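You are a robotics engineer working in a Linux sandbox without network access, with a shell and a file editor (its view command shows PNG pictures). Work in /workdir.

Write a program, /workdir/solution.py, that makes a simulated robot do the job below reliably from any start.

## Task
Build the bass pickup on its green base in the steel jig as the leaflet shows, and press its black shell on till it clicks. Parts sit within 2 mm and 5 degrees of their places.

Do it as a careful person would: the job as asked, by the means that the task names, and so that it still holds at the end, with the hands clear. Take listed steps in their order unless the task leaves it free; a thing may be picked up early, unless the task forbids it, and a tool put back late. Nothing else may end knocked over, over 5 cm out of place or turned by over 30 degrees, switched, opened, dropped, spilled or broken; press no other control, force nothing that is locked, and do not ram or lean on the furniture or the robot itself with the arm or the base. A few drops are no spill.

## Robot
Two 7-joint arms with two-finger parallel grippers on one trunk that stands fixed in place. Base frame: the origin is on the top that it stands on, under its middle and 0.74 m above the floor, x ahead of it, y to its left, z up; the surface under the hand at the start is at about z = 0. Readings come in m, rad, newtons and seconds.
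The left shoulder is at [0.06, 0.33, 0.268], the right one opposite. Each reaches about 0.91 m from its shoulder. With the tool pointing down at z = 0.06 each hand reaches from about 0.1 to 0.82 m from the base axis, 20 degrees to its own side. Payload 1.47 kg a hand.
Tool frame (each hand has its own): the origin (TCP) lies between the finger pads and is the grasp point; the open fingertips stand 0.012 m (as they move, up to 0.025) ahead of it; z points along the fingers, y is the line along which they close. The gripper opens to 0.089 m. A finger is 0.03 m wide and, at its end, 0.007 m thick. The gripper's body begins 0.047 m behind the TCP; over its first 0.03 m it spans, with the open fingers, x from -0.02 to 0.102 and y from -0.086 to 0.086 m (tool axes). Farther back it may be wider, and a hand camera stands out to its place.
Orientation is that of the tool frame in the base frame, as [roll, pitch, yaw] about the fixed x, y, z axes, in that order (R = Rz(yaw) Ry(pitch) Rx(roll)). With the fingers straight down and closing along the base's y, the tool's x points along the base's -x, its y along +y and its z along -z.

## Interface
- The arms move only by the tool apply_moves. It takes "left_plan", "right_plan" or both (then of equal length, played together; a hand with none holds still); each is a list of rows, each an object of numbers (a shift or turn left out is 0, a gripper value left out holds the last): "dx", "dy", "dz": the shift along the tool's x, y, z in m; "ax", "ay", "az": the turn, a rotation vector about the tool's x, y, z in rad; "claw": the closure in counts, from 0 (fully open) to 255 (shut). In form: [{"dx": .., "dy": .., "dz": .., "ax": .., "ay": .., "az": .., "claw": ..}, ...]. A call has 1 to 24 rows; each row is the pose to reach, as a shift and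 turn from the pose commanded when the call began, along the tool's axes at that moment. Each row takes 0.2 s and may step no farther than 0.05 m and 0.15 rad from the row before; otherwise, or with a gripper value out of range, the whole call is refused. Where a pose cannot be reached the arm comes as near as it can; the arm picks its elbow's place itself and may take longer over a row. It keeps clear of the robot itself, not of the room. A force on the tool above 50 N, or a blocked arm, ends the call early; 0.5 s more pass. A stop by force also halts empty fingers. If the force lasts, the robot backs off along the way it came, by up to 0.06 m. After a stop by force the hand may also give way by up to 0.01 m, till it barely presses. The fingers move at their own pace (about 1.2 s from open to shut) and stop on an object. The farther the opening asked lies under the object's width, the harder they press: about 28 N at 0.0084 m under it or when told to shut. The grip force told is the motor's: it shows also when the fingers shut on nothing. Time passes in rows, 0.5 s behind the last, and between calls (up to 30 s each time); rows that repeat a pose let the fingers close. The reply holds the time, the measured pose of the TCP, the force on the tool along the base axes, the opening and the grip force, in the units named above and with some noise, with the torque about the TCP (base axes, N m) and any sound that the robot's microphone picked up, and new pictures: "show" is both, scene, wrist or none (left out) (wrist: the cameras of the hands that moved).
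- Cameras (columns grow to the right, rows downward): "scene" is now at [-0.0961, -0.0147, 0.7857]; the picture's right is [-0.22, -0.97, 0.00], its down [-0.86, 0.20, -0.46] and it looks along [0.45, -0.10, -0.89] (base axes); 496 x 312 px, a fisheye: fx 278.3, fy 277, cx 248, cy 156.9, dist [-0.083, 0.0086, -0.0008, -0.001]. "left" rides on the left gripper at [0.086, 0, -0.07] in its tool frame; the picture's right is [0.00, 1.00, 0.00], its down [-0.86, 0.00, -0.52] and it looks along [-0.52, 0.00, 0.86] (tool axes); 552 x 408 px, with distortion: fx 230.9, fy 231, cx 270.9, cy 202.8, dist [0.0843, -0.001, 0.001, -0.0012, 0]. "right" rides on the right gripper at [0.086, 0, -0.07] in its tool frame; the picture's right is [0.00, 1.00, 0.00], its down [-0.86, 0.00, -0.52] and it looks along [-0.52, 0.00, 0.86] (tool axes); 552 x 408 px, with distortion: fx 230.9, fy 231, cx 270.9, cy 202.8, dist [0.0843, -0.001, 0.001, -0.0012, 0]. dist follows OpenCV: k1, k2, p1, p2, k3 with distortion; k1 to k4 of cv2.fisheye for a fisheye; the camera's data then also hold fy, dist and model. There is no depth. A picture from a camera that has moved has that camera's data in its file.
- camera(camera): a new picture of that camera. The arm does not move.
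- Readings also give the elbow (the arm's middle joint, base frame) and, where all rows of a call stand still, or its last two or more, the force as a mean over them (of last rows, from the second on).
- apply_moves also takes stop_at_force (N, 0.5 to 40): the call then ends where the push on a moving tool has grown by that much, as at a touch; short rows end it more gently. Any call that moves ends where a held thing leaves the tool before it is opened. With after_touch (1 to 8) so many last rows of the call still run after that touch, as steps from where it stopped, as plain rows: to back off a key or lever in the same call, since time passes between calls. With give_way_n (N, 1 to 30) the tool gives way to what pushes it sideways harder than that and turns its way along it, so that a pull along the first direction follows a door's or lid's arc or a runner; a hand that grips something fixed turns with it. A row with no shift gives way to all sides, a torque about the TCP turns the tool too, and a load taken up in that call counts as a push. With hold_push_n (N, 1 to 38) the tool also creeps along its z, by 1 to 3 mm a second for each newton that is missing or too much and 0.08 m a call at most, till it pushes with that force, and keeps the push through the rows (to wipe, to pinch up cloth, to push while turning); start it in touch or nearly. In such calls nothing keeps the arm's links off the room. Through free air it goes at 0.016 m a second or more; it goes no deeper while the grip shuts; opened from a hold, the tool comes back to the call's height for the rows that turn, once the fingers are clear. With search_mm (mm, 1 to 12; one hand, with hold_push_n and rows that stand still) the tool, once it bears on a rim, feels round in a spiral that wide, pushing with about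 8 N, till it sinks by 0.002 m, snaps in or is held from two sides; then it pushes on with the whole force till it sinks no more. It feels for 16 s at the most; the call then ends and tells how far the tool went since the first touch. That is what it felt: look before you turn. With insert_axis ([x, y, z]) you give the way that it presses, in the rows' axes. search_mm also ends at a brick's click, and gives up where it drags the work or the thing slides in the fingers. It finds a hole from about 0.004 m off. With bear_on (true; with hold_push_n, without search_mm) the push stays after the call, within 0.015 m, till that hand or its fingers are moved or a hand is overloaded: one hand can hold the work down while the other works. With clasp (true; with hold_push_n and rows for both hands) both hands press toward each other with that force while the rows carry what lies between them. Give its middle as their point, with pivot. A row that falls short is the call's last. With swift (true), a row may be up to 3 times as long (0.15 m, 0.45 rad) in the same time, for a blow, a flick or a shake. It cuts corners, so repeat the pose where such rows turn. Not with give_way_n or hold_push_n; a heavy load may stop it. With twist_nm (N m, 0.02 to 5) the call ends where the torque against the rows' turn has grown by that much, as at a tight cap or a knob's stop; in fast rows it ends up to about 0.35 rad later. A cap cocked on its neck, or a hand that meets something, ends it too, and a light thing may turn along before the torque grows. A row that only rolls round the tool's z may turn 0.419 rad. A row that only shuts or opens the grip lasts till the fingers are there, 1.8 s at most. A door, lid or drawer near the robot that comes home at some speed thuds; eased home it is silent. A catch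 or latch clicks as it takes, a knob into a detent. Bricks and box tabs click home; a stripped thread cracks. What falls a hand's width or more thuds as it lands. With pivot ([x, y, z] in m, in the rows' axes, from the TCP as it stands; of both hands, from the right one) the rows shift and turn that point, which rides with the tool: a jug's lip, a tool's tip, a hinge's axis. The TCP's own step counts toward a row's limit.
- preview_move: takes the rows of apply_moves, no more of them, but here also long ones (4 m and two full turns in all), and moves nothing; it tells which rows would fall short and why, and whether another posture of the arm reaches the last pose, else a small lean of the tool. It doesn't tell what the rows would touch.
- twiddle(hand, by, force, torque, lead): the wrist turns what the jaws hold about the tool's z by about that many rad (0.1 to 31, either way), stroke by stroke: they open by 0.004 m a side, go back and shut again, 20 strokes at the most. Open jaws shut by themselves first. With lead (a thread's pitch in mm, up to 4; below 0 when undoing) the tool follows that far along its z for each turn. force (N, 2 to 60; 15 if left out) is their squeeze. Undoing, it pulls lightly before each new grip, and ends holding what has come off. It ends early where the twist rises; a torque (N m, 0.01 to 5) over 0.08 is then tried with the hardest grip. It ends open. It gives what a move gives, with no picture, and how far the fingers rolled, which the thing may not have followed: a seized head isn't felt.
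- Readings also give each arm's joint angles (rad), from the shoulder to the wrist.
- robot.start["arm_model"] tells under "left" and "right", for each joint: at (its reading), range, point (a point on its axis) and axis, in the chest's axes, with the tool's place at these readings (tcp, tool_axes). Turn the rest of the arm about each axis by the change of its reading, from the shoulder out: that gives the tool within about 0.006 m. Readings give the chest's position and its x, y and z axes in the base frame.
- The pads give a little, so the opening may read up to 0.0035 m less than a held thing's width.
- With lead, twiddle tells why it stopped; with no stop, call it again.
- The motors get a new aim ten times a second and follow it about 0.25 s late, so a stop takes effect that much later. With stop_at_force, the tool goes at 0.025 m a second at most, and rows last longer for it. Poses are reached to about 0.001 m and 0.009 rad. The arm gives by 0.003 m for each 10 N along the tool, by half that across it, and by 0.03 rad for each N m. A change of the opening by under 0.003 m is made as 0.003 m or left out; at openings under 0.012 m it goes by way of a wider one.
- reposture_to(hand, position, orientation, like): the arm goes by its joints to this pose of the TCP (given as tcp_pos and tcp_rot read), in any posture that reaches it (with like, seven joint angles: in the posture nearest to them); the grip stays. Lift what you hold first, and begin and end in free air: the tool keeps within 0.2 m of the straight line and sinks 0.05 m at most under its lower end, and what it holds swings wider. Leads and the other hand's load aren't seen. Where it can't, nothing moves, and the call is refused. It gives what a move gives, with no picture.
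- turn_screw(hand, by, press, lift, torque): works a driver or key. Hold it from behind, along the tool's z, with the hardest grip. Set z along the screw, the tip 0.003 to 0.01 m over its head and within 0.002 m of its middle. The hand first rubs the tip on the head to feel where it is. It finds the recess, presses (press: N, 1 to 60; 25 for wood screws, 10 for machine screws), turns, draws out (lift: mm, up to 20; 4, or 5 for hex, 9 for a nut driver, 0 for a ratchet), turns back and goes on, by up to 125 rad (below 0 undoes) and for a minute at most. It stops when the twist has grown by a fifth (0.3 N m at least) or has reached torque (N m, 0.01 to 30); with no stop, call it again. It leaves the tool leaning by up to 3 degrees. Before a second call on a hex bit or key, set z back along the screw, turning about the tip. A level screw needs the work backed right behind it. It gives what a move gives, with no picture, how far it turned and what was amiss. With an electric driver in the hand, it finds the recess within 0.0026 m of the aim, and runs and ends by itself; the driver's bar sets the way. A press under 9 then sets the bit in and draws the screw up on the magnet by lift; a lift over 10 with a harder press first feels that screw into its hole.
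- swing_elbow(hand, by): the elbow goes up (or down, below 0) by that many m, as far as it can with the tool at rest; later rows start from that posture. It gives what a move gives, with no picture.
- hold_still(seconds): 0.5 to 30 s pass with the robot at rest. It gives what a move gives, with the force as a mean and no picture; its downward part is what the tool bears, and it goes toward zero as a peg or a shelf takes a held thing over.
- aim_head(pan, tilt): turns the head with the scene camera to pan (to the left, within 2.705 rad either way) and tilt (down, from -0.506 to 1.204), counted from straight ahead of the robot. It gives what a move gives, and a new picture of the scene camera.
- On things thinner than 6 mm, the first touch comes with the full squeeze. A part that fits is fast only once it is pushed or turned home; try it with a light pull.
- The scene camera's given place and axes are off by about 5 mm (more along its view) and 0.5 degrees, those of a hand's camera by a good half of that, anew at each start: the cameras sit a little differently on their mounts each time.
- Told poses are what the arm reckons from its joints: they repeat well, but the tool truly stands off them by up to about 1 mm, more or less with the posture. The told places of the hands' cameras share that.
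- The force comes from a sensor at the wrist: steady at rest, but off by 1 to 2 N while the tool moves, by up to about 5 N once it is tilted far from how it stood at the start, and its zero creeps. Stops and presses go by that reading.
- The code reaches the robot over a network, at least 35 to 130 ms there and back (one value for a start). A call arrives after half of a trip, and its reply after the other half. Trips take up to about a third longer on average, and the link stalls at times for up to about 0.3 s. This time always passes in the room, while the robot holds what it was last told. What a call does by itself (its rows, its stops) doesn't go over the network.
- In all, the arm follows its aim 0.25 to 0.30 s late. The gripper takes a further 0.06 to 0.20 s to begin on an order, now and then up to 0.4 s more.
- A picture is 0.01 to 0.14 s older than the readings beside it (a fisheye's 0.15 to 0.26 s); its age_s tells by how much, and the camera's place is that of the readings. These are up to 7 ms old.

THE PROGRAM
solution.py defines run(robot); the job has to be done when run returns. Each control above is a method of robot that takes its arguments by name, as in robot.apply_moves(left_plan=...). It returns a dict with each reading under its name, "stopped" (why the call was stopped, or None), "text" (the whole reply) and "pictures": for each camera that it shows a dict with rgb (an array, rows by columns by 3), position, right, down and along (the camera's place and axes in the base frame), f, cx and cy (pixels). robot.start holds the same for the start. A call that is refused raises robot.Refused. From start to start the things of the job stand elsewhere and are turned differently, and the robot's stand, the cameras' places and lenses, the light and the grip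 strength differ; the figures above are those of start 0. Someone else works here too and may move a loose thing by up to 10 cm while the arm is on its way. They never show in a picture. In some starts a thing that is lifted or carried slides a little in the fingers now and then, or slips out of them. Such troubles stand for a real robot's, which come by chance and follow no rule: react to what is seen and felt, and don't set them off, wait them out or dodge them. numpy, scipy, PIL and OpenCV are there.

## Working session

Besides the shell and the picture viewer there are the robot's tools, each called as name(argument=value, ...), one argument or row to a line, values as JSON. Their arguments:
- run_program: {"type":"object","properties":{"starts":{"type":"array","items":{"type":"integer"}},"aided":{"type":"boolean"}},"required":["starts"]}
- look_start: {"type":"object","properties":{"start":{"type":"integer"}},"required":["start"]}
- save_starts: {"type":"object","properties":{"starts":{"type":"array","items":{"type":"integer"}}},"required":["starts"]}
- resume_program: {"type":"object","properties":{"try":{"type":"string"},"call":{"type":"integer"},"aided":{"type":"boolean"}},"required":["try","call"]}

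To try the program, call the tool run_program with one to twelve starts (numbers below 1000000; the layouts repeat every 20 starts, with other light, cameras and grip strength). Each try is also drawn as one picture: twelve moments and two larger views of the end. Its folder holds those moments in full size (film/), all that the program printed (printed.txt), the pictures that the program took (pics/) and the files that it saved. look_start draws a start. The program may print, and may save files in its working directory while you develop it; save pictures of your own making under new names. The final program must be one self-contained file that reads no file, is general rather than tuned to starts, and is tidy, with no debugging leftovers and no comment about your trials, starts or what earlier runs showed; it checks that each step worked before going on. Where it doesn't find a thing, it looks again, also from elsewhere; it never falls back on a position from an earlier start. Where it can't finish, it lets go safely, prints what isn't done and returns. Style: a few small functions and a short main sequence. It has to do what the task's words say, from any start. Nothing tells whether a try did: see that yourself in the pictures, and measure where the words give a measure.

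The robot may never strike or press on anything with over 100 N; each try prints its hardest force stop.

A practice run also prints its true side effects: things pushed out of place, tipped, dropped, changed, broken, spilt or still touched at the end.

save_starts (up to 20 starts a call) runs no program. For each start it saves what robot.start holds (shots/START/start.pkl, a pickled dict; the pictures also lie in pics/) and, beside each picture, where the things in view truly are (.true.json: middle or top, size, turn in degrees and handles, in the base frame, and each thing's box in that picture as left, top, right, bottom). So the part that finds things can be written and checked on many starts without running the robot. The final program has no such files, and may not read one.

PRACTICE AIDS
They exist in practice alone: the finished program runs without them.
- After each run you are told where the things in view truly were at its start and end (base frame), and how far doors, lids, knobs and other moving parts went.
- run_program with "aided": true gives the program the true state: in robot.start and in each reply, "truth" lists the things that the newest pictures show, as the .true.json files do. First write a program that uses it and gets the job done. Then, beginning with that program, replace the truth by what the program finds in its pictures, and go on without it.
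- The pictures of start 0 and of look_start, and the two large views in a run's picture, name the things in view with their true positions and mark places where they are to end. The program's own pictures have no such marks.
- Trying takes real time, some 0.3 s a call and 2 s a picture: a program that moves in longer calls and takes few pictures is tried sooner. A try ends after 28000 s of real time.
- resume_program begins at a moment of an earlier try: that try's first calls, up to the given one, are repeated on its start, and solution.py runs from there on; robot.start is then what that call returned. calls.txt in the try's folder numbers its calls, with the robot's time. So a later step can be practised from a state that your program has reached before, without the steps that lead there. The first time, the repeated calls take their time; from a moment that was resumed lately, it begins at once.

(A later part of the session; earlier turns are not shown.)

View /workdir/tmp/a.png

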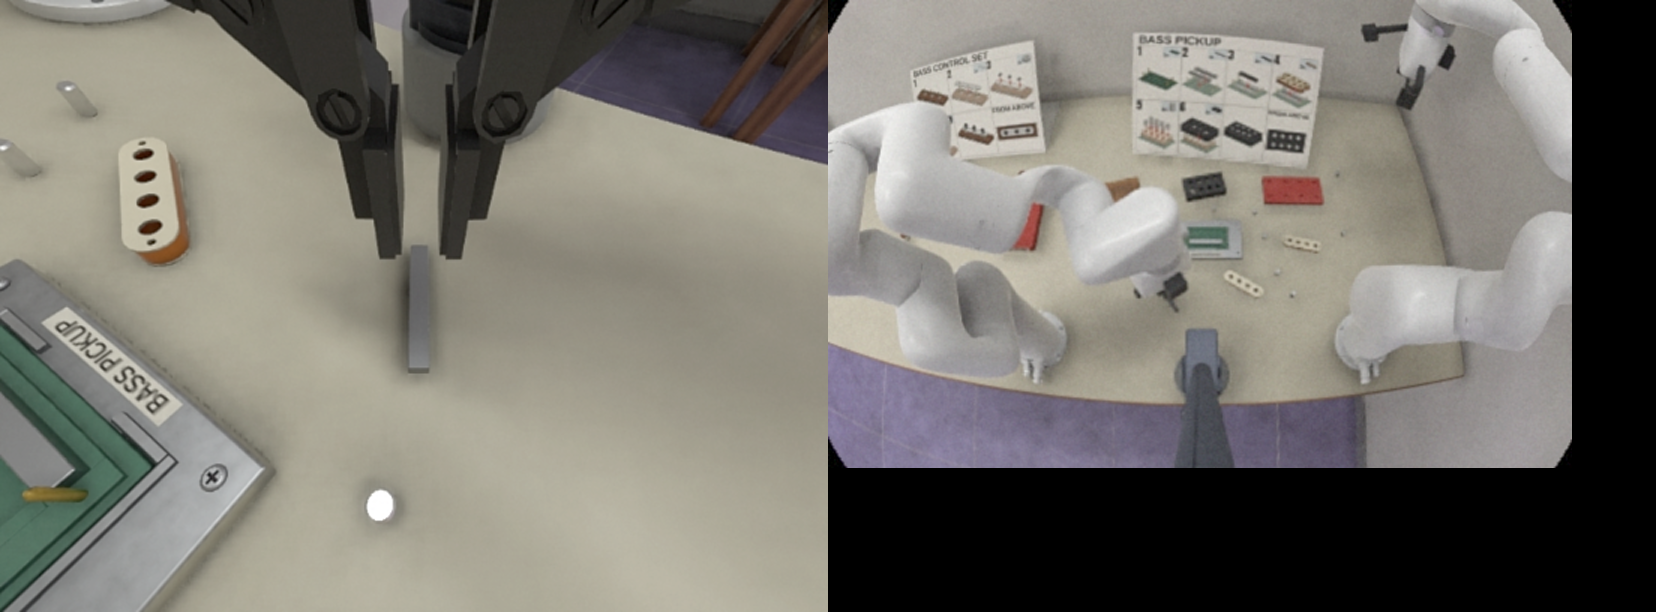

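```bash
cd /workdir; wc -l src/*; cat src/00_head.py src/10_arm.py src/20_hand.py
```

```text
   78 src/00_head.py
  111 src/10_arm.py
  244 src/20_hand.py
  152 src/30_view.py
   57 src/35_chart.py
  147 src/40_parts.py
  204 src/50_bench.py
   91 src/60_grip.py
  164 src/65_pick.py
  106 src/68_watch.py
  196 src/70_build.py
 1550 total
"""Build the bass pickup in its jig: keeper bars, ferrite bar, coils, pole pieces, shell."""
import collections
import contextlib
import copy
import functools
import heapq
import itertools

import cv2
import numpy as np
from scipy.spatial.transform import Rotation

MM = 0.001
UP = np.array([0.0, 0.0, 1.0])


class Trouble(Exception):
    """A step did not work out."""


class Slip(Exception):
    """The fingers have lost what they held."""


class DeadEnd(Exception):
    """The job cannot be finished."""


def turn(vector):
    return Rotation.from_rotvec(vector).as_matrix()


def unit(vectors):
    return vectors / (np.linalg.norm(vectors, axis=-1, keepdims=True) + 1e-12)


def wrapped(angle):
    return (angle + np.pi) % (2 * np.pi) - np.pi


def frame(position, yaw=0.0, axes=None):
    pose = np.eye(4)
    pose[:3, :3] = turn(yaw * UP) if axes is None else axes
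    pose[:3, 3] = position
    return pose


def downward(position, yaw, lean=0.0):
    """Tool pose with the fingers down and the camera's side toward yaw."""
    return frame(position, axes=turn(yaw * UP) @ turn([np.pi, 0, 0]) @ turn([0, lean, 0]))


def shifted(pose, shift):
    return frame(pose[:3, 3] + shift, axes=pose[:3, :3])


def carry(pose, points):
    return np.asarray(points) @ pose[:3, :3].T + pose[:3, 3]


def heading(pose):
    return np.arctan2(pose[1, 0], pose[0, 0])


def tilt(pose):
    return np.arccos(min(pose[2, 2], 1))


def step_between(a, b):
    """Shift and turn from pose a to pose b, in a's axes."""
    step = np.linalg.inv(a) @ b
    return np.r_[step[:3, 3], Rotation.from_matrix(step[:3, :3]).as_rotvec()]


def stepped(pose, step):
    return pose @ frame(step[:3], axes=turn(step[3:]))


# ---------------------------------------------------------------- arms

# Balls round the upright right arm: the joint that carries each, its place from the shoulder, its radius.
ARM_BALLS = np.array([
    [0, 0, 0, -.21, .055], [0, 0, 0, -.14, .05], [0, 0, 0, -.07, .05], [1, 0, 0, 0, .055],
    [2, 0, .078, 0, .052], [2, 0, .07, .09, .05], [2, 0, .005, .11, .052], [2, 0, 0, .18, .048],
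    [3, .02, 0, .24, .05], [3, .052, -.01, .293, .055], [4, .052, -.068, .293, .05],
    [4, .015, -.066, .335, .048], [4, -.025, -.058, .385, .05], [4, -.025, 0, .40, .05],
    [5, -.025, 0, .48, .045], [5, -.025, -.02, .55, .045], [5, -.025, -.05, .63, .04],
    [6, -.025, 0, .635, .042], [6, -.095, 0, .635, .042], [6, -.101, 0, .70, .042]])
# Balls round the shut hand, in the tool frame; the first column spreads them with the opening.
HAND_BALLS = np.array([
    [0, 0, 0, -.135, .042], [0, 0, .018, -.085, .032], [0, 0, -.018, -.085, .032],
    [0, .086, 0, -.077, .024], [0, .06, 0, -.115, .018],
    [.4, 0, .028, -.042, .022], [-.4, 0, -.028, -.042, .022],
    [.5, 0, .01, -.012, .015], [-.5, 0, -.01, -.012, .015]])
# Points under the camera and along the back of the hand and the wrist, in the tool frame.
BODY = np.array([(.07, 0, -.05), (.1, 0, -.05), *((-.02, y, z) for y in (-.06, -.03, 0, .03, .06) for z in (-.05, -.075)),
                 *((0.4 * z - .012, y, z) for y in (-.04, -.02, 0, .02, .04) for z in (-.09, -.115, -.14, -.165, -.19))])
FINGER = np.array([[0, 0], [7.5, 0], [11, 25], [15, 45], [17, 62], [0, 62]]) * MM  # its section: out from the pad, up from the tip
FULL_OPENING = 0.089


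def tip_reach(opening):
    """How far the fingertips stand ahead of the TCP at this opening."""
    return -0.0297 + np.sqrt(0.055 ** 2 - (opening / 2 - 0.009) ** 2)


def finger_points(opening):
    """Points on both fingers, in the tool frame."""
    x, out, up = (g.ravel() for g in np.meshgrid(np.linspace(-15, 15, 7) * MM, [0, 1], np.arange(5) * 9 * MM))
    points = np.c_[x, opening / 2 + out * np.interp(up, FINGER[1:5, 1], FINGER[1:5, 0]), tip_reach(opening) - up]
    return np.r_[points, points * [1, -1, 1]]


class Chain:
    """Kinematics of one arm, for many postures at once."""

    def __init__(self, start, side):
        model, chest = start["arm_model"][side], np.array(start["chest position"])
        self.limits = np.array(model["range"])
        self.points, self.axes = np.array(model["point"]) + chest, np.array(model["axis"])
        upright = self.links(-np.array([model["at"]]))[0]
        self.tool = upright[7] @ frame(model["tcp"] + chest, axes=np.array(model["tool_axes"]).T)
        self.points = np.array([carry(t, p) for t, p in zip(upright, self.points)])
        self.axes = np.array([t[:3, :3] @ a for t, a in zip(upright, self.axes)])
        self.shoulder = self.points[0]
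        self.arm_balls = ARM_BALLS[:, 1:4] * [1, 1 if side == "right" else -1, 1] + self.shoulder

    def links(self, q):
        links = [np.tile(np.eye(4), (len(q), 1, 1))]
        for point, axis, angles in zip(self.points, self.axes, q.T):
            joint = links[0].copy()
            joint[:, :3, :3] = turn(angles[:, None] * axis)
            joint[:, :3, 3] = point - joint[:, :3, :3] @ point
            links.append(links[-1] @ joint)
        return np.stack(links, 1)

    def tools(self, q):
        return self.links(q)[:, 7] @ self.tool

    def rates(self, links):
        """How the tool shifts and turns with each joint."""
        axes = np.einsum("njab,jb->nja", links[:, :7, :3, :3], self.axes)
        points = np.einsum("njab,jb->nja", links[:, :7, :3, :3], self.points) + links[:, :7, :3, 3]
        tool = links[:, 7] @ self.tool
        return np.concatenate([np.cross(axes, tool[:, None, :3, 3] - points), axes * 0.3], 2)

    def agility(self, q):
        """How far the tool goes for a turn of the joints, in the way in which it goes least."""
        return np.linalg.svd(self.rates(self.links(q)), compute_uv=False)[:, -1]

    def solve(self, q, goals, rounds=25):
        """The postures next to q that reach the goals, and whether they do."""
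        for _ in range(rounds):
            links = self.links(q)
            tool, rates = links[:, 7] @ self.tool, self.rates(links)
            twist = Rotation.from_matrix(goals[..., :3, :3] @ tool[:, :3, :3].mT).as_rotvec()
            miss = np.c_[goals[..., :3, 3] - tool[:, :3, 3], twist * 0.3]
            change = (rates @ np.linalg.solve(rates.mT @ rates + 1e-5 * np.eye(6), miss[..., None]))[..., 0]
            q = q + change / np.maximum(1, 2.5 * np.abs(change).max(1, keepdims=True))
        return q, np.abs(miss).max(1) < 0.5 * MM

    def postures(self, goal):
        """Postures with the elbow up that reach the goal, swung to either side."""
        sense, way = self.axes[0, 2], goal[:3, 3] - self.shoulder
        swing, lean = (g.ravel() for g in np.meshgrid(np.linspace(-2.4, 2.4, 13), [-0.6, -0.2, 0.2, 0.6]))
        bearing = np.arctan2(way[1], way[0])
        seeds = np.tile([0, 0, 0, 2.2, 0, 0.8, 0.0], (len(swing), 1))
        seeds[:, 0], seeds[:, 1], seeds[:, 2] = sense * (bearing - swing), lean, sense * swing
        seeds[:, 6] = sense * wrapped(bearing - heading(goal))
        q, reached = self.solve(seeds, goal)
        middle = self.limits.mean(1)
        q = middle + wrapped(q - middle)
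        return q[reached & (self.slack(q) > 0.06)]

    def slack(self, q):
        return np.minimum(q - self.limits[:, 0], self.limits[:, 1] - q).min(-1)

    def balls(self, q, opening, load=None):
        """Centres and radii of balls that cover the arm, the hand and its load."""
        links = self.links(q)
        owners = links[:, ARM_BALLS[:, 0].astype(int)]
        arm = np.einsum("nsab,sb->nsa", owners[..., :3, :3], self.arm_balls) + owners[..., :3, 3]
        tool = links[:, 7] @ self.tool
        hand = HAND_BALLS[:, 1:] + np.outer(HAND_BALLS[:, 0], [0, opening, 0, 0])
        hand = np.r_[hand, load.balls()] if load else hand
        centres = np.concatenate([arm, hand[:, :3] @ tool[:, :3, :3].mT + tool[:, None, :3, 3]], 1)
        return centres, np.r_[ARM_BALLS[:, 4], hand[:, 3]]


class Room:
    """What the arms must keep off: the head's post, the walls ahead and to the right, and the leaflets."""

    POST = np.array([[0, 0, .02, .055], [.055, .012, .097, .02], [.055, -.012, .097, .02], [.025, 0, .097, .032],
                     *([-.012, 0, z, .028] for z in np.arange(.06, .7, .03))])

    def __init__(self):
        self.corner, self.leaflets = (0.6, -0.52), []

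    def distance(self, points):
        """How far points are from all this; the leaflets slide at a touch, so they get a margin that grows with height."""
        gaps = [self.corner[0] - points[..., 0], points[..., 1] - self.corner[1], ball_gap(points, self.POST[:, :3], self.POST[:, 3])]
        for foot in self.leaflets:
            depth, side, height = np.moveaxis(carry(np.linalg.inv(foot), points), -1, 0)
            beyond = np.stack([0.454 * height - 0.891 * depth, np.abs(side) - 0.21, height - 0.265], -1)
            gaps.append(box_gap(beyond) - np.clip(0.15 * height, 0, 0.016))
        return np.min(gaps, 0)


def box_gap(beyond):
    """Distance from a box, below zero inside it, given how far points lie beyond each pair of its faces."""
    return np.linalg.norm(np.maximum(beyond, 0), axis=-1) + np.minimum(beyond.max(-1), 0)


def ball_gap(points, centres, radii):
    return (np.linalg.norm(points[..., None, :] - centres, axis=-1) - radii).min(-1)


CLEAR = 0.05  # what is carried at this height passes over everything on the table
FOOT_MARGIN = 0.025  # the robot keeps its hand about this far off the arm's own foot
DETOURS = np.array([[-.08, 0, 0], [.08, 0, 0], [0, 0, .08], [.16, 0, .04], [-.12, 0, .1]])


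class Hand:
    """One arm with its gripper and camera."""

    def __init__(self, robot, side):
        self.robot, self.side, self.chain = robot, side, Chain(robot.start, side)
        self.room = self.other = self.jig = self.load = None
        self.sense, self.clicked = 1 if side == "right" else -1, False
        self.mount, self.bias, self.trail = np.zeros(6), np.zeros(3), collections.deque(maxlen=8)
        self.read(robot.start)
        self.aim = self.pose

    def read(self, reply):
        side = self.side
        axes = Rotation.from_euler("xyz", reply[side + "_tcp_rot"]).as_matrix()
        self.pose = frame(reply[side + "_tcp_pos"] + self.bias, axes=axes)
        self.joints = np.array(reply[side + "_joint angles"])
        self.opening, self.force = reply[side + "_width"], np.array(reply[side + "_ft_force"])
        self.reply, self.clicked = reply, self.clicked or "heard: snap" in reply["text"]

    def look(self):
        """A picture from this hand. Its camera's told pose is finer than the tool's, so it is kept."""
        view = View(self.robot.camera(camera=self.side)["pictures"][self.side], self.mount, self.opening)
        pose = view.told @ np.linalg.inv(CAMERA)
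        drift = 0.3 * (pose[:3, 3] - self.pose[:3, 3])
        self.pose, self.bias, self.aim = pose, self.bias + drift, shifted(self.aim, drift)
        return view

    def clearance(self, q, opening):
        """The least gap between this arm and anything tall, for each posture."""
        centres, radii = self.chain.balls(q, opening, self.load)
        others, other_radii = self.other.chain.balls(self.other.joints[None], self.other.opening)
        gaps = np.minimum(self.room.distance(centres), ball_gap(centres, others[0], other_radii) - 0.01)
        wrist = len(ARM_BALLS) - 4
        own = radii[:7] + FOOT_MARGIN * (np.arange(7) < 3)
        gaps[:, wrist:] = np.minimum(gaps[:, wrist:], ball_gap(centres[:, wrist:], centres[:, None, :7], own))
        gaps[:, wrist:wrist + 4] = np.minimum(gaps[:, wrist:wrist + 4], centres[:, wrist:wrist + 4, 2] - 0.025)
        return (gaps - radii)[:, 4:].min(1)

    def options(self, goal, opening, below=None):
        """Postures for the goal, the best first, with their costs; below is a pose to go on to."""
        q = self.chain.postures(goal)
        if not len(q):
            return q, np.zeros(0), np.zeros(0)
        gap, slack, agility = self.clearance(q, opening), self.chain.slack(q), 1
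        if below is not None:
            lower, reached = self.chain.solve(q, below, 6)
            gap = np.where(reached, np.minimum(gap, self.clearance(lower, opening)), -1)
            slack, agility = np.minimum(slack, self.chain.slack(lower)), self.chain.agility(lower)
        cost = (100 * np.maximum(0.04 - gap, 0) + 8 * np.maximum(0.25 - slack, 0) + 25 * np.maximum(0.06 - agility, 0)
                + np.abs(q[:, 4]) + 0.1 * np.abs(q[:, 2]) + 0.15 * np.abs(q - self.joints)[:, :3].max(1))
        order = [i for i in np.argsort(cost) if slack[i] > 0.04 and gap[i] > -0.005]
        return q[order], cost[order], gap[order]

    def route(self, goal, posture, via):
        """Postures along straight lines through via to the goal."""
        corners = np.array([self.pose[:3, 3], *via, goal[:3, 3]])
        along = np.r_[0, np.cumsum(np.linalg.norm(np.diff(corners, axis=0), axis=1) + 1e-6)]
        share = np.linspace(0, 1, 25)
        q = self.joints + np.outer(share, posture - self.joints)
        poses = self.chain.tools(q)
        poses[:, :3, 3] = np.transpose([np.interp(share * along[-1], along, c) for c in corners.T])
        q, reached = self.chain.solve(q, poses, 6)
        return q if reached.all() and self.chain.slack(q).min() > 0.02 else None

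    def legs(self, route):
        """The fewest stops on a route between which the joints can go straight, and the gap kept."""
        points, tools, gap = self.extremes(), self.chain.tools(route), self.clearance(route, self.opening).min()
        floor = min(carry(tool, points)[:, 2].min() for tool in tools[[0, -1]]) - 0.005
        for count in (1, 2, 3, 4, 6, 12):
            stops = np.arange(0, len(route), (len(route) - 1) // count)
            q = np.transpose([np.interp(np.arange(len(route)), stops, joint) for joint in route[stops].T])
            swept, kept = self.chain.tools(q), self.clearance(q, self.opening).min()
            high = (swept[:, 2, :3] @ points.T + swept[:, 2, 3:]).min() > floor
            if high and np.abs(swept - tools)[:, :3, 3].max() < 0.08 and kept > gap - 0.01:
                break
        return route[stops[1:]], kept if high else -1

    def ways(self, goal, below):
        """Stops on ways to the goal: first those that keep well clear of the room, then the tight ones."""
        postures, _, gaps = self.options(goal, self.opening, below)
        here = self.clearance(self.joints[None], self.opening)[0]
        middle, tight = (self.pose[:3, 3] + goal[:3, 3]) / 2, []
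        for via in [[], *([middle + way] for way in DETOURS)]:
            for posture, end in list(zip(postures, gaps))[:16:2]:
                route = self.route(goal, posture, via)
                if route is not None:
                    stops, gap = self.legs(route)
                    if gap > min(0.02, here - 0.003, end - 0.003):
                        yield stops
                    elif gap > min(0.003, here - 0.003):
                        tight.append((gap, stops))
        yield from (stops for _, stops in sorted(tight, key=lambda way: -way[0]))
        share, chance = np.linspace(0, 1, 25)[:, None], np.random.default_rng(0)
        for size, posture in itertools.product(np.linspace(0, 0.8, 40), postures[:16:4]):
            route = self.joints + share * (posture - self.joints) + np.sin(np.pi * share) * chance.normal(0, size, 7)
            stops, gap = self.legs(route)
            if gap > min(0.015, here - 0.003, gaps[0] - 0.003) and self.chain.slack(stops).min() > 0.02:
                yield stops

    def travel(self, goal, below=None):
        """Go through free air to the goal, in a posture from which the pose below is in reach too.
        Where there is no way on, an empty hand first goes back the way it came."""
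        refusals = 0
        while refusals < 8 and len(self.options(goal, self.opening, below)[0]):
            stops = next(itertools.islice(self.ways(goal, below), refusals, None), None)
            try:
                if stops is not None:
                    return self.follow(stops, goal)
                if self.load or refusals or not self.trail:
                    break
                note("  RETRACE", self.side, self.pose, goal)
                self.reposture(*self.trail.pop())
            except self.robot.Refused:
                refusals += 1
        raise Trouble(f"the {self.side} hand has no free way to {goal[:3, 3].round(3)}")

    def follow(self, stops, goal):
        for posture, pose in zip(stops, [*self.chain.tools(stops)[:-1], goal]):
            back = self.joints, self.pose
            if self.reposture(posture, pose):
                self.reposture(*back)
                raise Trouble(f"the {self.side} arm met something on its way")
            self.trail.append(back)

    def reposture(self, posture, pose):
        self.read(self.robot.reposture_to(
            hand=self.side, position=(pose[:3, 3] - self.bias).tolist(), like=posture.tolist(),
            orientation=Rotation.from_matrix(pose[:3, :3]).as_euler("xyz").tolist()))
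        return self.arrive(pose)

    def arrive(self, goal):
        """Take note of where a move ended and that the load is still there; tells if it ended early."""
        stopped = self.reply["stopped"] or ""
        self.aim = self.pose if stopped else goal
        if self.load and (self.opening < 5 * MM or "left the tool" in stopped):
            note("  opening", self.opening * 1000, self.pose, stopped[:40])
            lost, self.load = self.load, None
            raise Slip(f"the {lost.kind.name} is not in the fingers")
        return bool(stopped)

    def peer(self, spot, height, yaws=np.arange(12) * np.pi / 6, lean=0.0):
        """A picture of a spot on the table, from as nearly over it as the camera can get."""
        plans = []
        for slant in (0.3, 0.55, 0.8):
            for yaw in yaws:
                tool = downward([0, 0, 0], yaw, lean)
                eye = carry(frame([*spot[:2], height], yaw), [(slant - 0.6 * lean) * height, 0, 0])
                goal = shifted(tool, eye - carry(tool, CAMERA[:3, 3]))
                costs = self.options(goal, FULL_OPENING)[1]
                if len(costs):
                    plans.append((costs[0] + 3 * slant + 0.1 * abs(wrapped(yaw - heading(self.pose))), goal))
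            if plans and min(cost for cost, _ in plans) < 3 * slant + 1:
                break
        for _, goal in sorted(plans, key=lambda plan: plan[0])[:4]:
            with contextlib.suppress(Trouble):
                self.travel(goal)
                self.grip(FULL_OPENING)
                return [self.look()]
        return []

    def rows(self, goal, pace=0.02, rest=0):
        step = step_between(self.aim, goal)
        count = int(min(24 - rest, 1 + max(np.linalg.norm(step[:3]) / pace, np.linalg.norm(step[3:]) / 0.12)))
        shares = [*np.linspace(0, 1, count + 1)[1:], *[1] * rest]
        return [dict(zip(("dx", "dy", "dz", "ax", "ay", "az"), (step * share).tolist())) for share in shares]

    def reaches(self, goal):
        return "would fall short" not in self.robot.preview_move(**{self.side + "_plan": self.rows(goal)})["text"]

    def move(self, goal, pace=0.02, opening=None, rest=0, **manner):
        """Go straight to a near pose, pace metres a row; tells if the move was stopped."""
        rows = self.rows(goal, pace, rest)
        if opening is not None:
            rows = [dict(row, claw=255 * (1 - opening / FULL_OPENING)) for row in rows]
        self.read(self.robot.apply_moves(**{self.side + "_plan": rows}, **manner))
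        return self.arrive(goal)

    def grip(self, opening):
        if abs(opening - self.opening) > 2 * MM:
            self.move(self.aim, opening=opening)

    def rise(self, height=CLEAR):
        """Go straight up till the fingertips and the load are at least this high."""
        climb = height - carry(self.pose, self.extremes())[:, 2].min()
        if climb > MM:
            self.move(shifted(self.aim, climb * UP), pace=0.01)

    def extremes(self):
        return np.r_[finger_points(self.opening), BODY, self.load.corners() if self.load else BODY]

    def release(self, play):
        self.load = None
        self.grip(min(self.opening + play, FULL_OPENING))
        self.rise()

    def touch(self, spot, yaw, opening=0.0, force=4):
        """Lower the fingertips on a spot till they push with this force; gives how far above it they do."""
        pose = downward(spot + tip_reach(opening) * UP, yaw)
        self.travel(shifted(pose, (CLEAR - spot[2]) * UP), pose)
        self.move(self.aim, opening=opening, rest=1 + int(abs(opening - self.opening) / 0.015))
        self.move(shifted(pose, -(3 + 0.35 * force) * MM * UP), pace=2 * MM, stop_at_force=force)
        return (self.pose - pose)[2, 3]

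    def wiggle(self, size):
        """Rub to and fro under a light push, so that a part under the fingertips finds its seat."""
        path = [(0, 0), (1, 0), (0, 0), (-1, 0), (0, 0), (0, 0.6), (0, 0), (0, -0.6), (0, 0)]
        rows = [dict(dx=size * x, dy=size * y) for x, y in path for _ in range(2)]
        self.read(self.robot.apply_moves(**{self.side + "_plan": rows}, hold_push_n=5, stop_at_force=20))
        self.aim = self.pose
```

```bash
cd /workdir; cat src/30_view.py src/35_chart.py src/40_parts.py
```

```text
# ---------------------------------------------------------------- pictures

LIGHT, GREEN, WARM, GLOW = range(4)
FAINT = np.array([0.06, 0.025, 0.025, 0.035], np.float32)  # changes of these tones that barely make an edge
PLAIN = np.array([0.08, 0.08, 0.045, 0.06])  # and those that make a plain one
CAMERA = frame([0.086, 0, -0.07], axes=turn([0, -0.5435, 0]) @ turn(np.pi / 2 * UP))


class View:
    """A picture and its camera; mount is the correction to the camera's told pose."""

    def __init__(self, picture, mount=np.zeros(6), opening=None):
        self.rgb, self.lens = picture["rgb"], picture
        self.told = frame(picture["position"], axes=np.transpose([picture[k] for k in ("right", "down", "along")]))
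        self.camera = stepped(self.told, mount)
        red, green, blue = np.moveaxis(cv2.GaussianBlur(self.rgb.astype(np.float32), (0, 0), 0.7), -1, 0)
        total = red + green + blue + 30
        light, warm = np.log(total), 3 * (red - blue) / total
        self.tones = np.dstack([light, 3 * (2 * green - red - blue) / total, warm, warm + 0.2 * light])
        for side in () if opening is None else (-1, 1):
            corners = [[x, side * (opening / 2 + y), tip_reach(opening) - z] for y, z in FINGER for x in (-.015, .015)]
            self.hide(carry(self.told @ np.linalg.inv(CAMERA), corners))

    def hide(self, corners):
        """Leave out the part of the picture that a body with these corners covers."""
        mask = np.zeros(self.rgb.shape[:2], np.uint8)
        cv2.fillConvexPoly(mask, cv2.convexHull(self.project(corners).round().astype(np.int32)), 1)
        self.tones[mask > 0] = np.nan

    def pixels(self, points):
        """Where points, given in the camera's axes, fall in the picture; far outside if unseen."""
        x, y, z = np.moveaxis(points, -1, 0)
        k = self.lens["dist"]
        if self.lens["model"] == "fisheye":
            radius = np.hypot(x, y) + 1e-9
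            angle = np.arctan2(radius, z)
            scale = angle * np.polyval([*k[3::-1], 1], angle ** 2) / radius
            u, v = x * scale, y * scale
        else:
            x, y = x / np.maximum(z, 1e-3), y / np.maximum(z, 1e-3)
            r2 = np.minimum(x * x + y * y, 4)
            scale = np.polyval([k[4], k[1], k[0], 1], r2)
            u = x * scale + 2 * k[2] * x * y + k[3] * (r2 + 2 * x * x)
            v = y * scale + 2 * k[3] * x * y + k[2] * (r2 + 2 * y * y)
        return np.stack([self.lens["f"] * u + self.lens["cx"], self.lens["fy"] * v + self.lens["cy"]], -1)

    def project(self, points):
        return self.pixels(carry(np.linalg.inv(self.camera), points))

    def sample(self, pixels):
        """The tones at these pixels; not a number where the picture doesn't tell."""
        pixels = np.clip(np.nan_to_num(pixels, nan=-9), -9, 9999).astype(np.float32)
        return cv2.remap(self.tones, pixels[..., 0], pixels[..., 1], cv2.INTER_CUBIC, borderValue=[np.nan] * 4)

    def contrast(self, points):
        """How the tones at those of these points that are seen differ from the tones of the whole picture."""
        seen = np.ma.masked_invalid(self.sample(self.project([points]))[0])
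        return np.ma.median(seen, 0).filled(np.nan) - np.nanmedian(self.tones[::8, ::8], (0, 1))


class Outline:
    """Points on a thing's edges, given in mm. Across each edge, outward, a tone rises (sign 1) or
    falls (-1). An edge lies at one height where it is turned from the eye, at another where it faces it."""

    def __init__(self):
        self.rows = np.zeros((0, 13))

    def add(self, points, along, across, heights, tone, sign, radius=0):
        columns = [(points, 2), (heights, 2), (radius, 1), (along, 3), (across, 3), (tone, 1), (sign, 1)]
        rows = np.hstack([np.broadcast_to(value, (len(points), width)) for value, width in columns])
        self.rows = np.r_[self.rows, rows * ([MM] * 5 + [1] * 8)]
        return self

    def box(self, centre, half, *looks, sides=range(4), pitch=3):
        for side in sides:
            across, along = turn(side * np.pi / 2 * UP).T[:2]
            length = half[1 - side % 2] - 1.5
            spots = np.linspace(-length, length, int(2 * length / pitch) + 2)
            self.add(centre + across[:2] * half + np.outer(spots, along[:2]), along, across, *looks)
        return self

    def ring(self, centre, radius, *looks, count=24, arc=(0, 2 * np.pi)):
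        angles = np.interp(np.arange(count) + 0.5, [0, count], arc)
        outward = np.c_[np.cos(angles), np.sin(angles), 0 * angles]
        return self.add(centre + radius * outward[:, :2], np.cross(UP, outward), outward, *looks)

    def rod(self, a, b, radius, tone, sign, count=8):
        spots = np.linspace(a, b, count)
        for side in (radius, -radius):
            self.add(spots[:, :2], unit(spots[1] - spots[0]), 0, spots[:, 2:], tone, sign, side)
        return self

    def join(self, other, place=(0, 0, 0)):
        self.rows = np.r_[self.rows, other.rows + np.r_[place, place[2], np.zeros(9)]]
        return self

    def seen_from(self, eye):
        """The edges' points, and the ways along and across them."""
        radius, along, across = self.rows[:, 4:5], self.rows[:, 5:8], self.rows[:, 8:11]
        toward = eye - np.nan_to_num(self.rows[:, :3])
        facing = np.sum(toward * across, 1) > 0
        points = np.c_[self.rows[:, :2], np.where(facing, self.rows[:, 3], self.rows[:, 2])]
        side = unit(np.cross(along, toward))
        return points + radius * side, along, across + np.sign(radius) * side


def find_edges(view, outline, pose, reach):
    """For an outline at a pose in the camera's axes: its points, where their edges are seen within
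    reach pixels, the picture's direction across each, and how far each can be trusted."""
    points, along, across = outline.seen_from(np.linalg.inv(pose)[:3, 3])
    at, ahead, beside = (view.pixels(carry(pose, points + 0.2 * MM * way)) for way in (0, along, across))
    normal = (ahead - at) @ [[0, 1], [-1, 0]]
    normal = unit(normal) * np.sign(np.sum(normal * (beside - at), 1, keepdims=True))
    offsets = np.arange(-reach - 1, reach + 1.01, 0.25)
    index, tone, sign = np.arange(len(at)), outline.rows[:, 11].astype(int), outline.rows[:, 12:]
    profile = view.sample(at[:, None] + offsets[:, None] * normal[:, None])[index, :, tone]
    seen = ~np.isnan(profile).any(1)
    slope = (sign * (profile[:, 6:] - profile[:, :-6]))[seen]
    peak = 1 + np.argmax(slope[:, 1:-1] * np.exp(-0.5 * (offsets[4:-4] / reach) ** 2), 1)
    near = np.take_along_axis(slope, np.clip(peak[:, None] + np.arange(-3, 4), 0, slope.shape[1] - 1), 1)
    curve, tilt, strength = np.linalg.pinv(np.vander(np.arange(-3, 4) * 0.25, 3)) @ near.T
    nudge = -tilt / (2 * np.minimum(curve, -1e-9))
    edges = at[seen] + (offsets[peak + 3] + np.clip(nudge, -1, 1))[:, None] * normal[seen]
    return points[seen], edges, normal[seen], np.clip(strength / PLAIN[tone[seen]] - 0.3, 0, 1) * (np.abs(nudge) < 0.8)


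def fit(outline, views, pose, spread, mount_spread=np.zeros(6), reaches=(5, 3, 2, 1.5)):
    """Move an outline from a pose, by about spread, till it lies on its edges in all views.
    Gives the new pose, the share of its edges met there, and the shift of the camera that helps."""
    spread, numbers = np.r_[spread, mount_spread], np.zeros(12)

    def poses(trial):
        step = trial * spread
        return [np.linalg.inv(stepped(view.camera, step[6:])) @ stepped(pose, step[:6]) for view in views]

    def misses(trial):
        return np.concatenate([np.sum((view.pixels(carry(at, points)) - edges) * normal, 1)
                               for view, at, (points, edges, normal, _) in zip(views, poses(trial), found)])

    for reach in reaches:
        found = [find_edges(view, outline, at, reach) for view, at in zip(views, poses(numbers))]
        trust = np.concatenate([edges[3] for edges in found])
        miss, change = misses(numbers), np.zeros(12)
        rates = np.transpose([misses(numbers + 0.01 * way) - miss for way in np.eye(12)]) / 0.01
        for scale in reach * np.array([1, 0.6, 0.4, 0.3, 0.25]):
            weight = trust / (1 + ((miss + rates @ change) / scale) ** 2) ** 2
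            change = -np.linalg.solve(rates.T * weight @ rates + np.eye(12), rates.T @ (weight * miss) + numbers)
        numbers = numbers + change
    met = trust @ (np.abs(miss + rates @ change) < 0.8) / max(len(trust), len(outline.rows) / 4)
    return stepped(pose, numbers[:6] * spread[:6]), met, numbers[6:] * spread[6:]


class Chart:
    """Several views laid over one grid on the table, to search it for outlines."""

    WAYS = 16

    def __init__(self, views, low, high, cell=1.5 * MM):
        self.views, self.low, self.cell = views, np.array(low), cell
        self.grid = np.stack(np.meshgrid(*(np.arange(a, b, cell) for a, b in zip(low, high)), indexing="ij"), -1)

    def slopes(self, view, z, tone):
        """How a tone changes from cell to cell at height z, and how well the view shows each cell."""
        pixels = view.project(np.dstack([self.grid, np.full(self.grid.shape[:2], z)])).astype(np.float32)
        (ux, vx), (uy, vy) = (np.moveaxis(change, -1, 0) for change in np.gradient(pixels, axis=(0, 1)))
        slopes = np.array(np.gradient(cv2.GaussianBlur(view.sample(pixels)[..., tone], (3, 3), 0.6))) / FAINT[tone]
        strength = np.hypot(*slopes)
        weight = np.where(np.isnan(strength), 0, np.minimum(np.abs(ux * vy - uy * vx), 3) ** 2)
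        return np.nan_to_num(slopes / np.sqrt(strength ** 2 + 1)), weight

    def edges(self, tone, far, near):
        """For each of the ways across the table: how clearly the views show the tone rising along it."""
        total, weights = np.zeros((2, self.WAYS, *self.grid.shape[:2]), np.float32)
        ways = turn(np.outer(np.arange(self.WAYS), 2 * np.pi / self.WAYS * UP))[:, :2, 0].astype(np.float32)
        for view, z in itertools.product(self.views, {far, near} - {None}):
            slopes, weight = self.slopes(view, z, tone)
            toward = (view.camera[:2, 3] - self.grid).astype(np.float32)
            for way, across in enumerate(ways):
                share = weight if far == near else weight * ((toward @ across > 0) == (z == near))
                rise = across[0] * slopes[0] + across[1] * slopes[1]
                total[way] += rise * np.abs(rise) * share
                weights[way] += share
        return total / (weights + 0.1)

    def scores(self, outline, z, yaw, edges):
        """For each cell: how well the outline fits with its origin there."""
        rows, axes = outline.rows[outline.rows[:, 4] == 0], turn(yaw * UP)[:2, :2]
        shifts = np.round(rows[:, :2] @ axes.T / self.cell).astype(int)
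        ways = np.round((np.arctan2(rows[:, 9], rows[:, 8]) + yaw) / (2 * np.pi) * self.WAYS).astype(int) % self.WAYS
        total = np.zeros(self.grid.shape[:2], np.float32)
        for row, shift, way in zip(rows, shifts, ways):
            far, near = (None if np.isnan(height) else round(z + height, 4) for height in row[2:4])
            to, of = (tuple(slice(max(0, s), max(0, n + min(0, s))) for s, n in zip(step, total.shape)) for step in (-shift, shift))
            (np.add if row[12] > 0 else np.subtract)(total[to], edges(int(row[11]), far, near)[way][of], out=total[to])
        return total / len(rows)

    def search(self, outline, z, yaws):
        """The places where the outline fits better than nearby, the best first: score and pose."""
        best, turned = np.zeros((2, *self.grid.shape[:2]), np.float32)
        edges = functools.cache(self.edges)
        for yaw in yaws:
            scores = self.scores(outline, z, yaw, edges)
            turned[scores > best] = yaw
            best = np.maximum(best, scores)
        peaks = (best == cv2.dilate(best, np.ones((7, 7)))) & (best > 0.1)
        hits = sorted(zip(best[peaks], self.grid[peaks], turned[peaks]), key=lambda hit: -hit[0])
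        return [(score, frame([*place, z], yaw)) for score, place, yaw in hits[:40]]


# ---------------------------------------------------------------- the parts

NONE = np.nan


def base_outline(bare=True):
    base = Outline().box((0, 0), (46.7, 26.15), 14.1, GREEN, -1, pitch=2.5)
    if bare:
        for y, half in ((-12.05, (34.1, 5.4)), (0, (29.1, 6.3)), (12.05, (34.1, 5.4))):
            base.box((0, y), half, (16.9, NONE), LIGHT, 1, pitch=6)
    return base


def pins_outline(*sides):
    pins = Outline()
    for x, y in itertools.product((-38.5, 38.5), sides):
        pins.rod((x, y, 21), (x, y, 29), 1.36, WARM, -1)
    return pins


def jig_outline(fine=True):
    jig = Outline().box((0, 0), (74.4, 44.3), (11.8, NONE), WARM, 1, pitch=5).join(base_outline(bare=fine))
    return jig.join(pins_outline(-12, 12)) if fine else jig


def leaflet_outline():
    """The leaning card's lower edge and the black drawings of its lower row, by side and height."""
    leaflet = Outline().box((1, 0), (1, 210), 2, WARM, 1, sides=[2], pitch=16)
    shell = np.array([(40, 62), (33, 83), (13, 92), (-48, 70), (-46, 57), (-24, 38)])
    for corners in (shell + (52, 2), shell - (50, 0), np.array([(-110, 37), (-110, 83), (-202, 83), (-202, 37)])):
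        for a, b in zip(corners, np.roll(corners, -1, 0)):
            side, height = np.linspace(a, b, 3 + int(np.hypot(*(b - a)) / 8))[1:-1].T
            along = unit(np.array([1.4 * (b - a)[1], (b - a)[0], 0]))
            leaflet.add(np.c_[0.51 * height, side], along, np.cross(UP, along), height[:, None].round(-1), LIGHT, 1)
    return leaflet


def bar_outline(length, width, heights, tone):
    bar = Outline().box((0, 0), (length / 2, width / 2), heights, tone, 1, sides=[1, 3], pitch=2.5)
    return bar.box((0, 0), (length / 2, width / 2), heights, tone, 1, sides=[0, 2], pitch=0.6)


def coil_outline():
    coil = Outline()
    for x in (-28.5, -9.5, 9.5, 28.5):
        coil.ring((x, 0), 4.86, 12, LIGHT, 1)
    for x in (-38.5, 38.5):
        coil.ring((x, 0), 1.67, 12, LIGHT, 1, count=10)
    return coil


def winding_outline():
    """The copper between the flanges of a coil that stands on its edge."""
    winding = Outline().box((0, 0), (32, 4.55), 22.4, WARM, -1, sides=[1, 3])
    return winding.box((0, 0), (43, 4.55), 13, WARM, -1, sides=[0, 2], pitch=0.6)


def pole_outline():
    return Outline().ring((0, 0), 4.6, 16.5, WARM, 1)


def lying_pole_outline():
    """Only the strip along its top stands out, as its sides mirror the table."""
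    pole = Outline().box((0, 0), (8.25, 3), 6.4, WARM, 1, sides=[1, 3], pitch=1.5)
    return pole.box((0, 0), (8.25, 3), 8.8, WARM, 1, sides=[0, 2], pitch=0.7)


def shell_outline():
    return Outline().box((0, 0), (45.5, 26), (22, 0), LIGHT, 1)


class Kind:
    """A sort of thing: its size and corner radius in mm, how it looks where it lies and how well that must fit,
    how deep the fingers take it, how it looks over the base, and what stands on it (middle and size of each box)."""

    def __init__(self, name, size, corner, outline=None, least=1, depth=0, over_base=None, raised=()):
        self.name, self.outline, self.least, self.over_base = name, outline, least, over_base or outline
        self.size, self.corner, self.depth = np.array(size) * MM, corner * MM, depth * MM
        self.boxes = np.array([(0, 0, *size), *raised]) * MM
        self.small = max(size) < 20
        along = np.linspace(-.46, .46, 4 if self.small else 12)
        self.inside = np.array(list(itertools.product(along, (-.36, 0, .36), (-.36, .36)))) * self.size


JIG = Kind("jig", (149, 89, 12), 0, jig_outline(), 0.3,
           raised=[(0, 0, 101, 61, 14.5), (0, 0, 88, 44, 16.5), *((x, y, 6, 6, 34) for x in (-38.5, 38.5) for y in (-12, 12))])
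BOARD = Kind("board", (90, 170, 6.5), 0, Outline().box((0, 0), (45, 85), (7, 0), WARM, -1, pitch=6), 0.6,
             raised=[(-18, 0, 10, 162, 14), (18, 0, 10, 162, 14)])
STAND = Kind("stand", (140, 72, 11), 0, Outline().box((0, 0), (70, 36), (11, 0), GREEN, 1, pitch=6), 0.6)
TRAY = Kind("tray", (220, 95, 28), 0, Outline().box((0, 0), (105, 42.5), (28, 0), GREEN, 1, pitch=6), 0.4)
OBSTACLE = Kind("obstacle", (30, 30, 15), 0)
KEEPER = Kind("keeper bar", (66, 9, 7), 0, bar_outline(66, 9, 7, WARM), 0.6, 4, bar_outline(66, 9, (7, 0), GREEN))
FERRITE = Kind("ferrite bar", (56, 11, 7), 0, bar_outline(56, 11, (7, 0), GLOW), 0.6, 3.6, bar_outline(56, 11, (7, 0), GREEN))
COIL = Kind("coil", (87, 23, 12), 11.5, coil_outline(), 0.55, 6)
POLE = Kind("pole piece", (9.5, 9.5, 16.5), 4.75, pole_outline(), 0.45, 7)
LYING_POLE = Kind("lying pole piece", (16.5, 9.5, 9.5), 0, lying_pole_outline(), 0.45, 11)
SHELL = Kind("shell", (92, 52, 22), 0, shell_outline(), 0.6, 13)
FALLEN = {POLE: LYING_POLE,
          KEEPER: Kind("keeper bar on its edge", (66, 7, 9), 0, bar_outline(66, 7, 9, WARM), 0.5, 10),
          FERRITE: Kind("ferrite bar on its edge", (56, 7, 11), 0, bar_outline(56, 7, (11, 0), GLOW), 0.5, 12),
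          COIL: Kind("coil on its edge", (87, 12, 23), 0, winding_outline(), 0.8, 7)}
UPRIGHT = {FALLEN[kind]: kind for kind in (POLE, KEEPER, FERRITE)}  # what the hand can turn upright; a coil is too long


class Thing:
    """A thing in the room; its pose is that of the middle of its foot."""

    def __init__(self, kind, pose, score=1.0):
        self.kind, self.pose, self.score = kind, pose, score

    def distance(self, points, level=False):
        """How far points lie outside the thing, or with level, outside its footprint."""
        boxes, corner = self.kind.boxes[:1 if level else None], self.kind.corner
        middles = np.c_[boxes[:, :2], boxes[:, 4] / 2]
        beyond = np.abs(carry(np.linalg.inv(self.pose), points)[..., None, :] - middles) - boxes[:, 2:] / 2
        beside = box_gap(beyond[..., :2] + corner) - corner
        return (beside if level else np.maximum(beside, beyond[..., 2])).min(-1)

    def middle(self):
        return carry(self.pose, UP * self.kind.size[2] / 2)

    def top(self):
        return carry(self.pose, UP * self.kind.size[2])

    def corners(self, margin=0.0):
        signs = np.array(list(itertools.product((-1, 1), repeat=3)))
        return carry(self.pose, signs * (self.kind.size / 2 + margin) + UP * self.kind.size[2] / 2)

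    def balls(self):
        centres = np.array(list(itertools.product(np.linspace(-.4, .4, 5), (-.25, .25), [.5]))) * self.kind.size
        return np.c_[carry(self.pose, centres), np.full(10, np.linalg.norm(self.kind.size * [.1, .25, .5]))]

    def has_its_colour(self, view):
        """Whether the view shows its top without strong colour, unless that is copper, and a pole piece's not dark."""
        patch = np.array(list(itertools.product((-.2, 0, .2), (-.2, 0, .2), [1]))) * self.kind.size
        light, green, warm, _ = view.contrast(carry(self.pose, patch))
        plain = abs(green) < 0.25 and (warm < 0.1 and light > -0.85 if self.kind.small else warm < 0.25)
        return plain or self.kind is FALLEN[COIL]

    def matches(self, other):
        return other.kind is self.kind and np.linalg.norm((other.pose - self.pose)[:2, 3]) < 0.012

    def overlaps(self, other):
        spine = np.outer(np.linspace(-1, 1, 9), [max(self.kind.size[0] - self.kind.size[1], 0) / 2, 0, 0])
        return other.distance(carry(self.pose, spine), level=True).min() < 4 * MM
```

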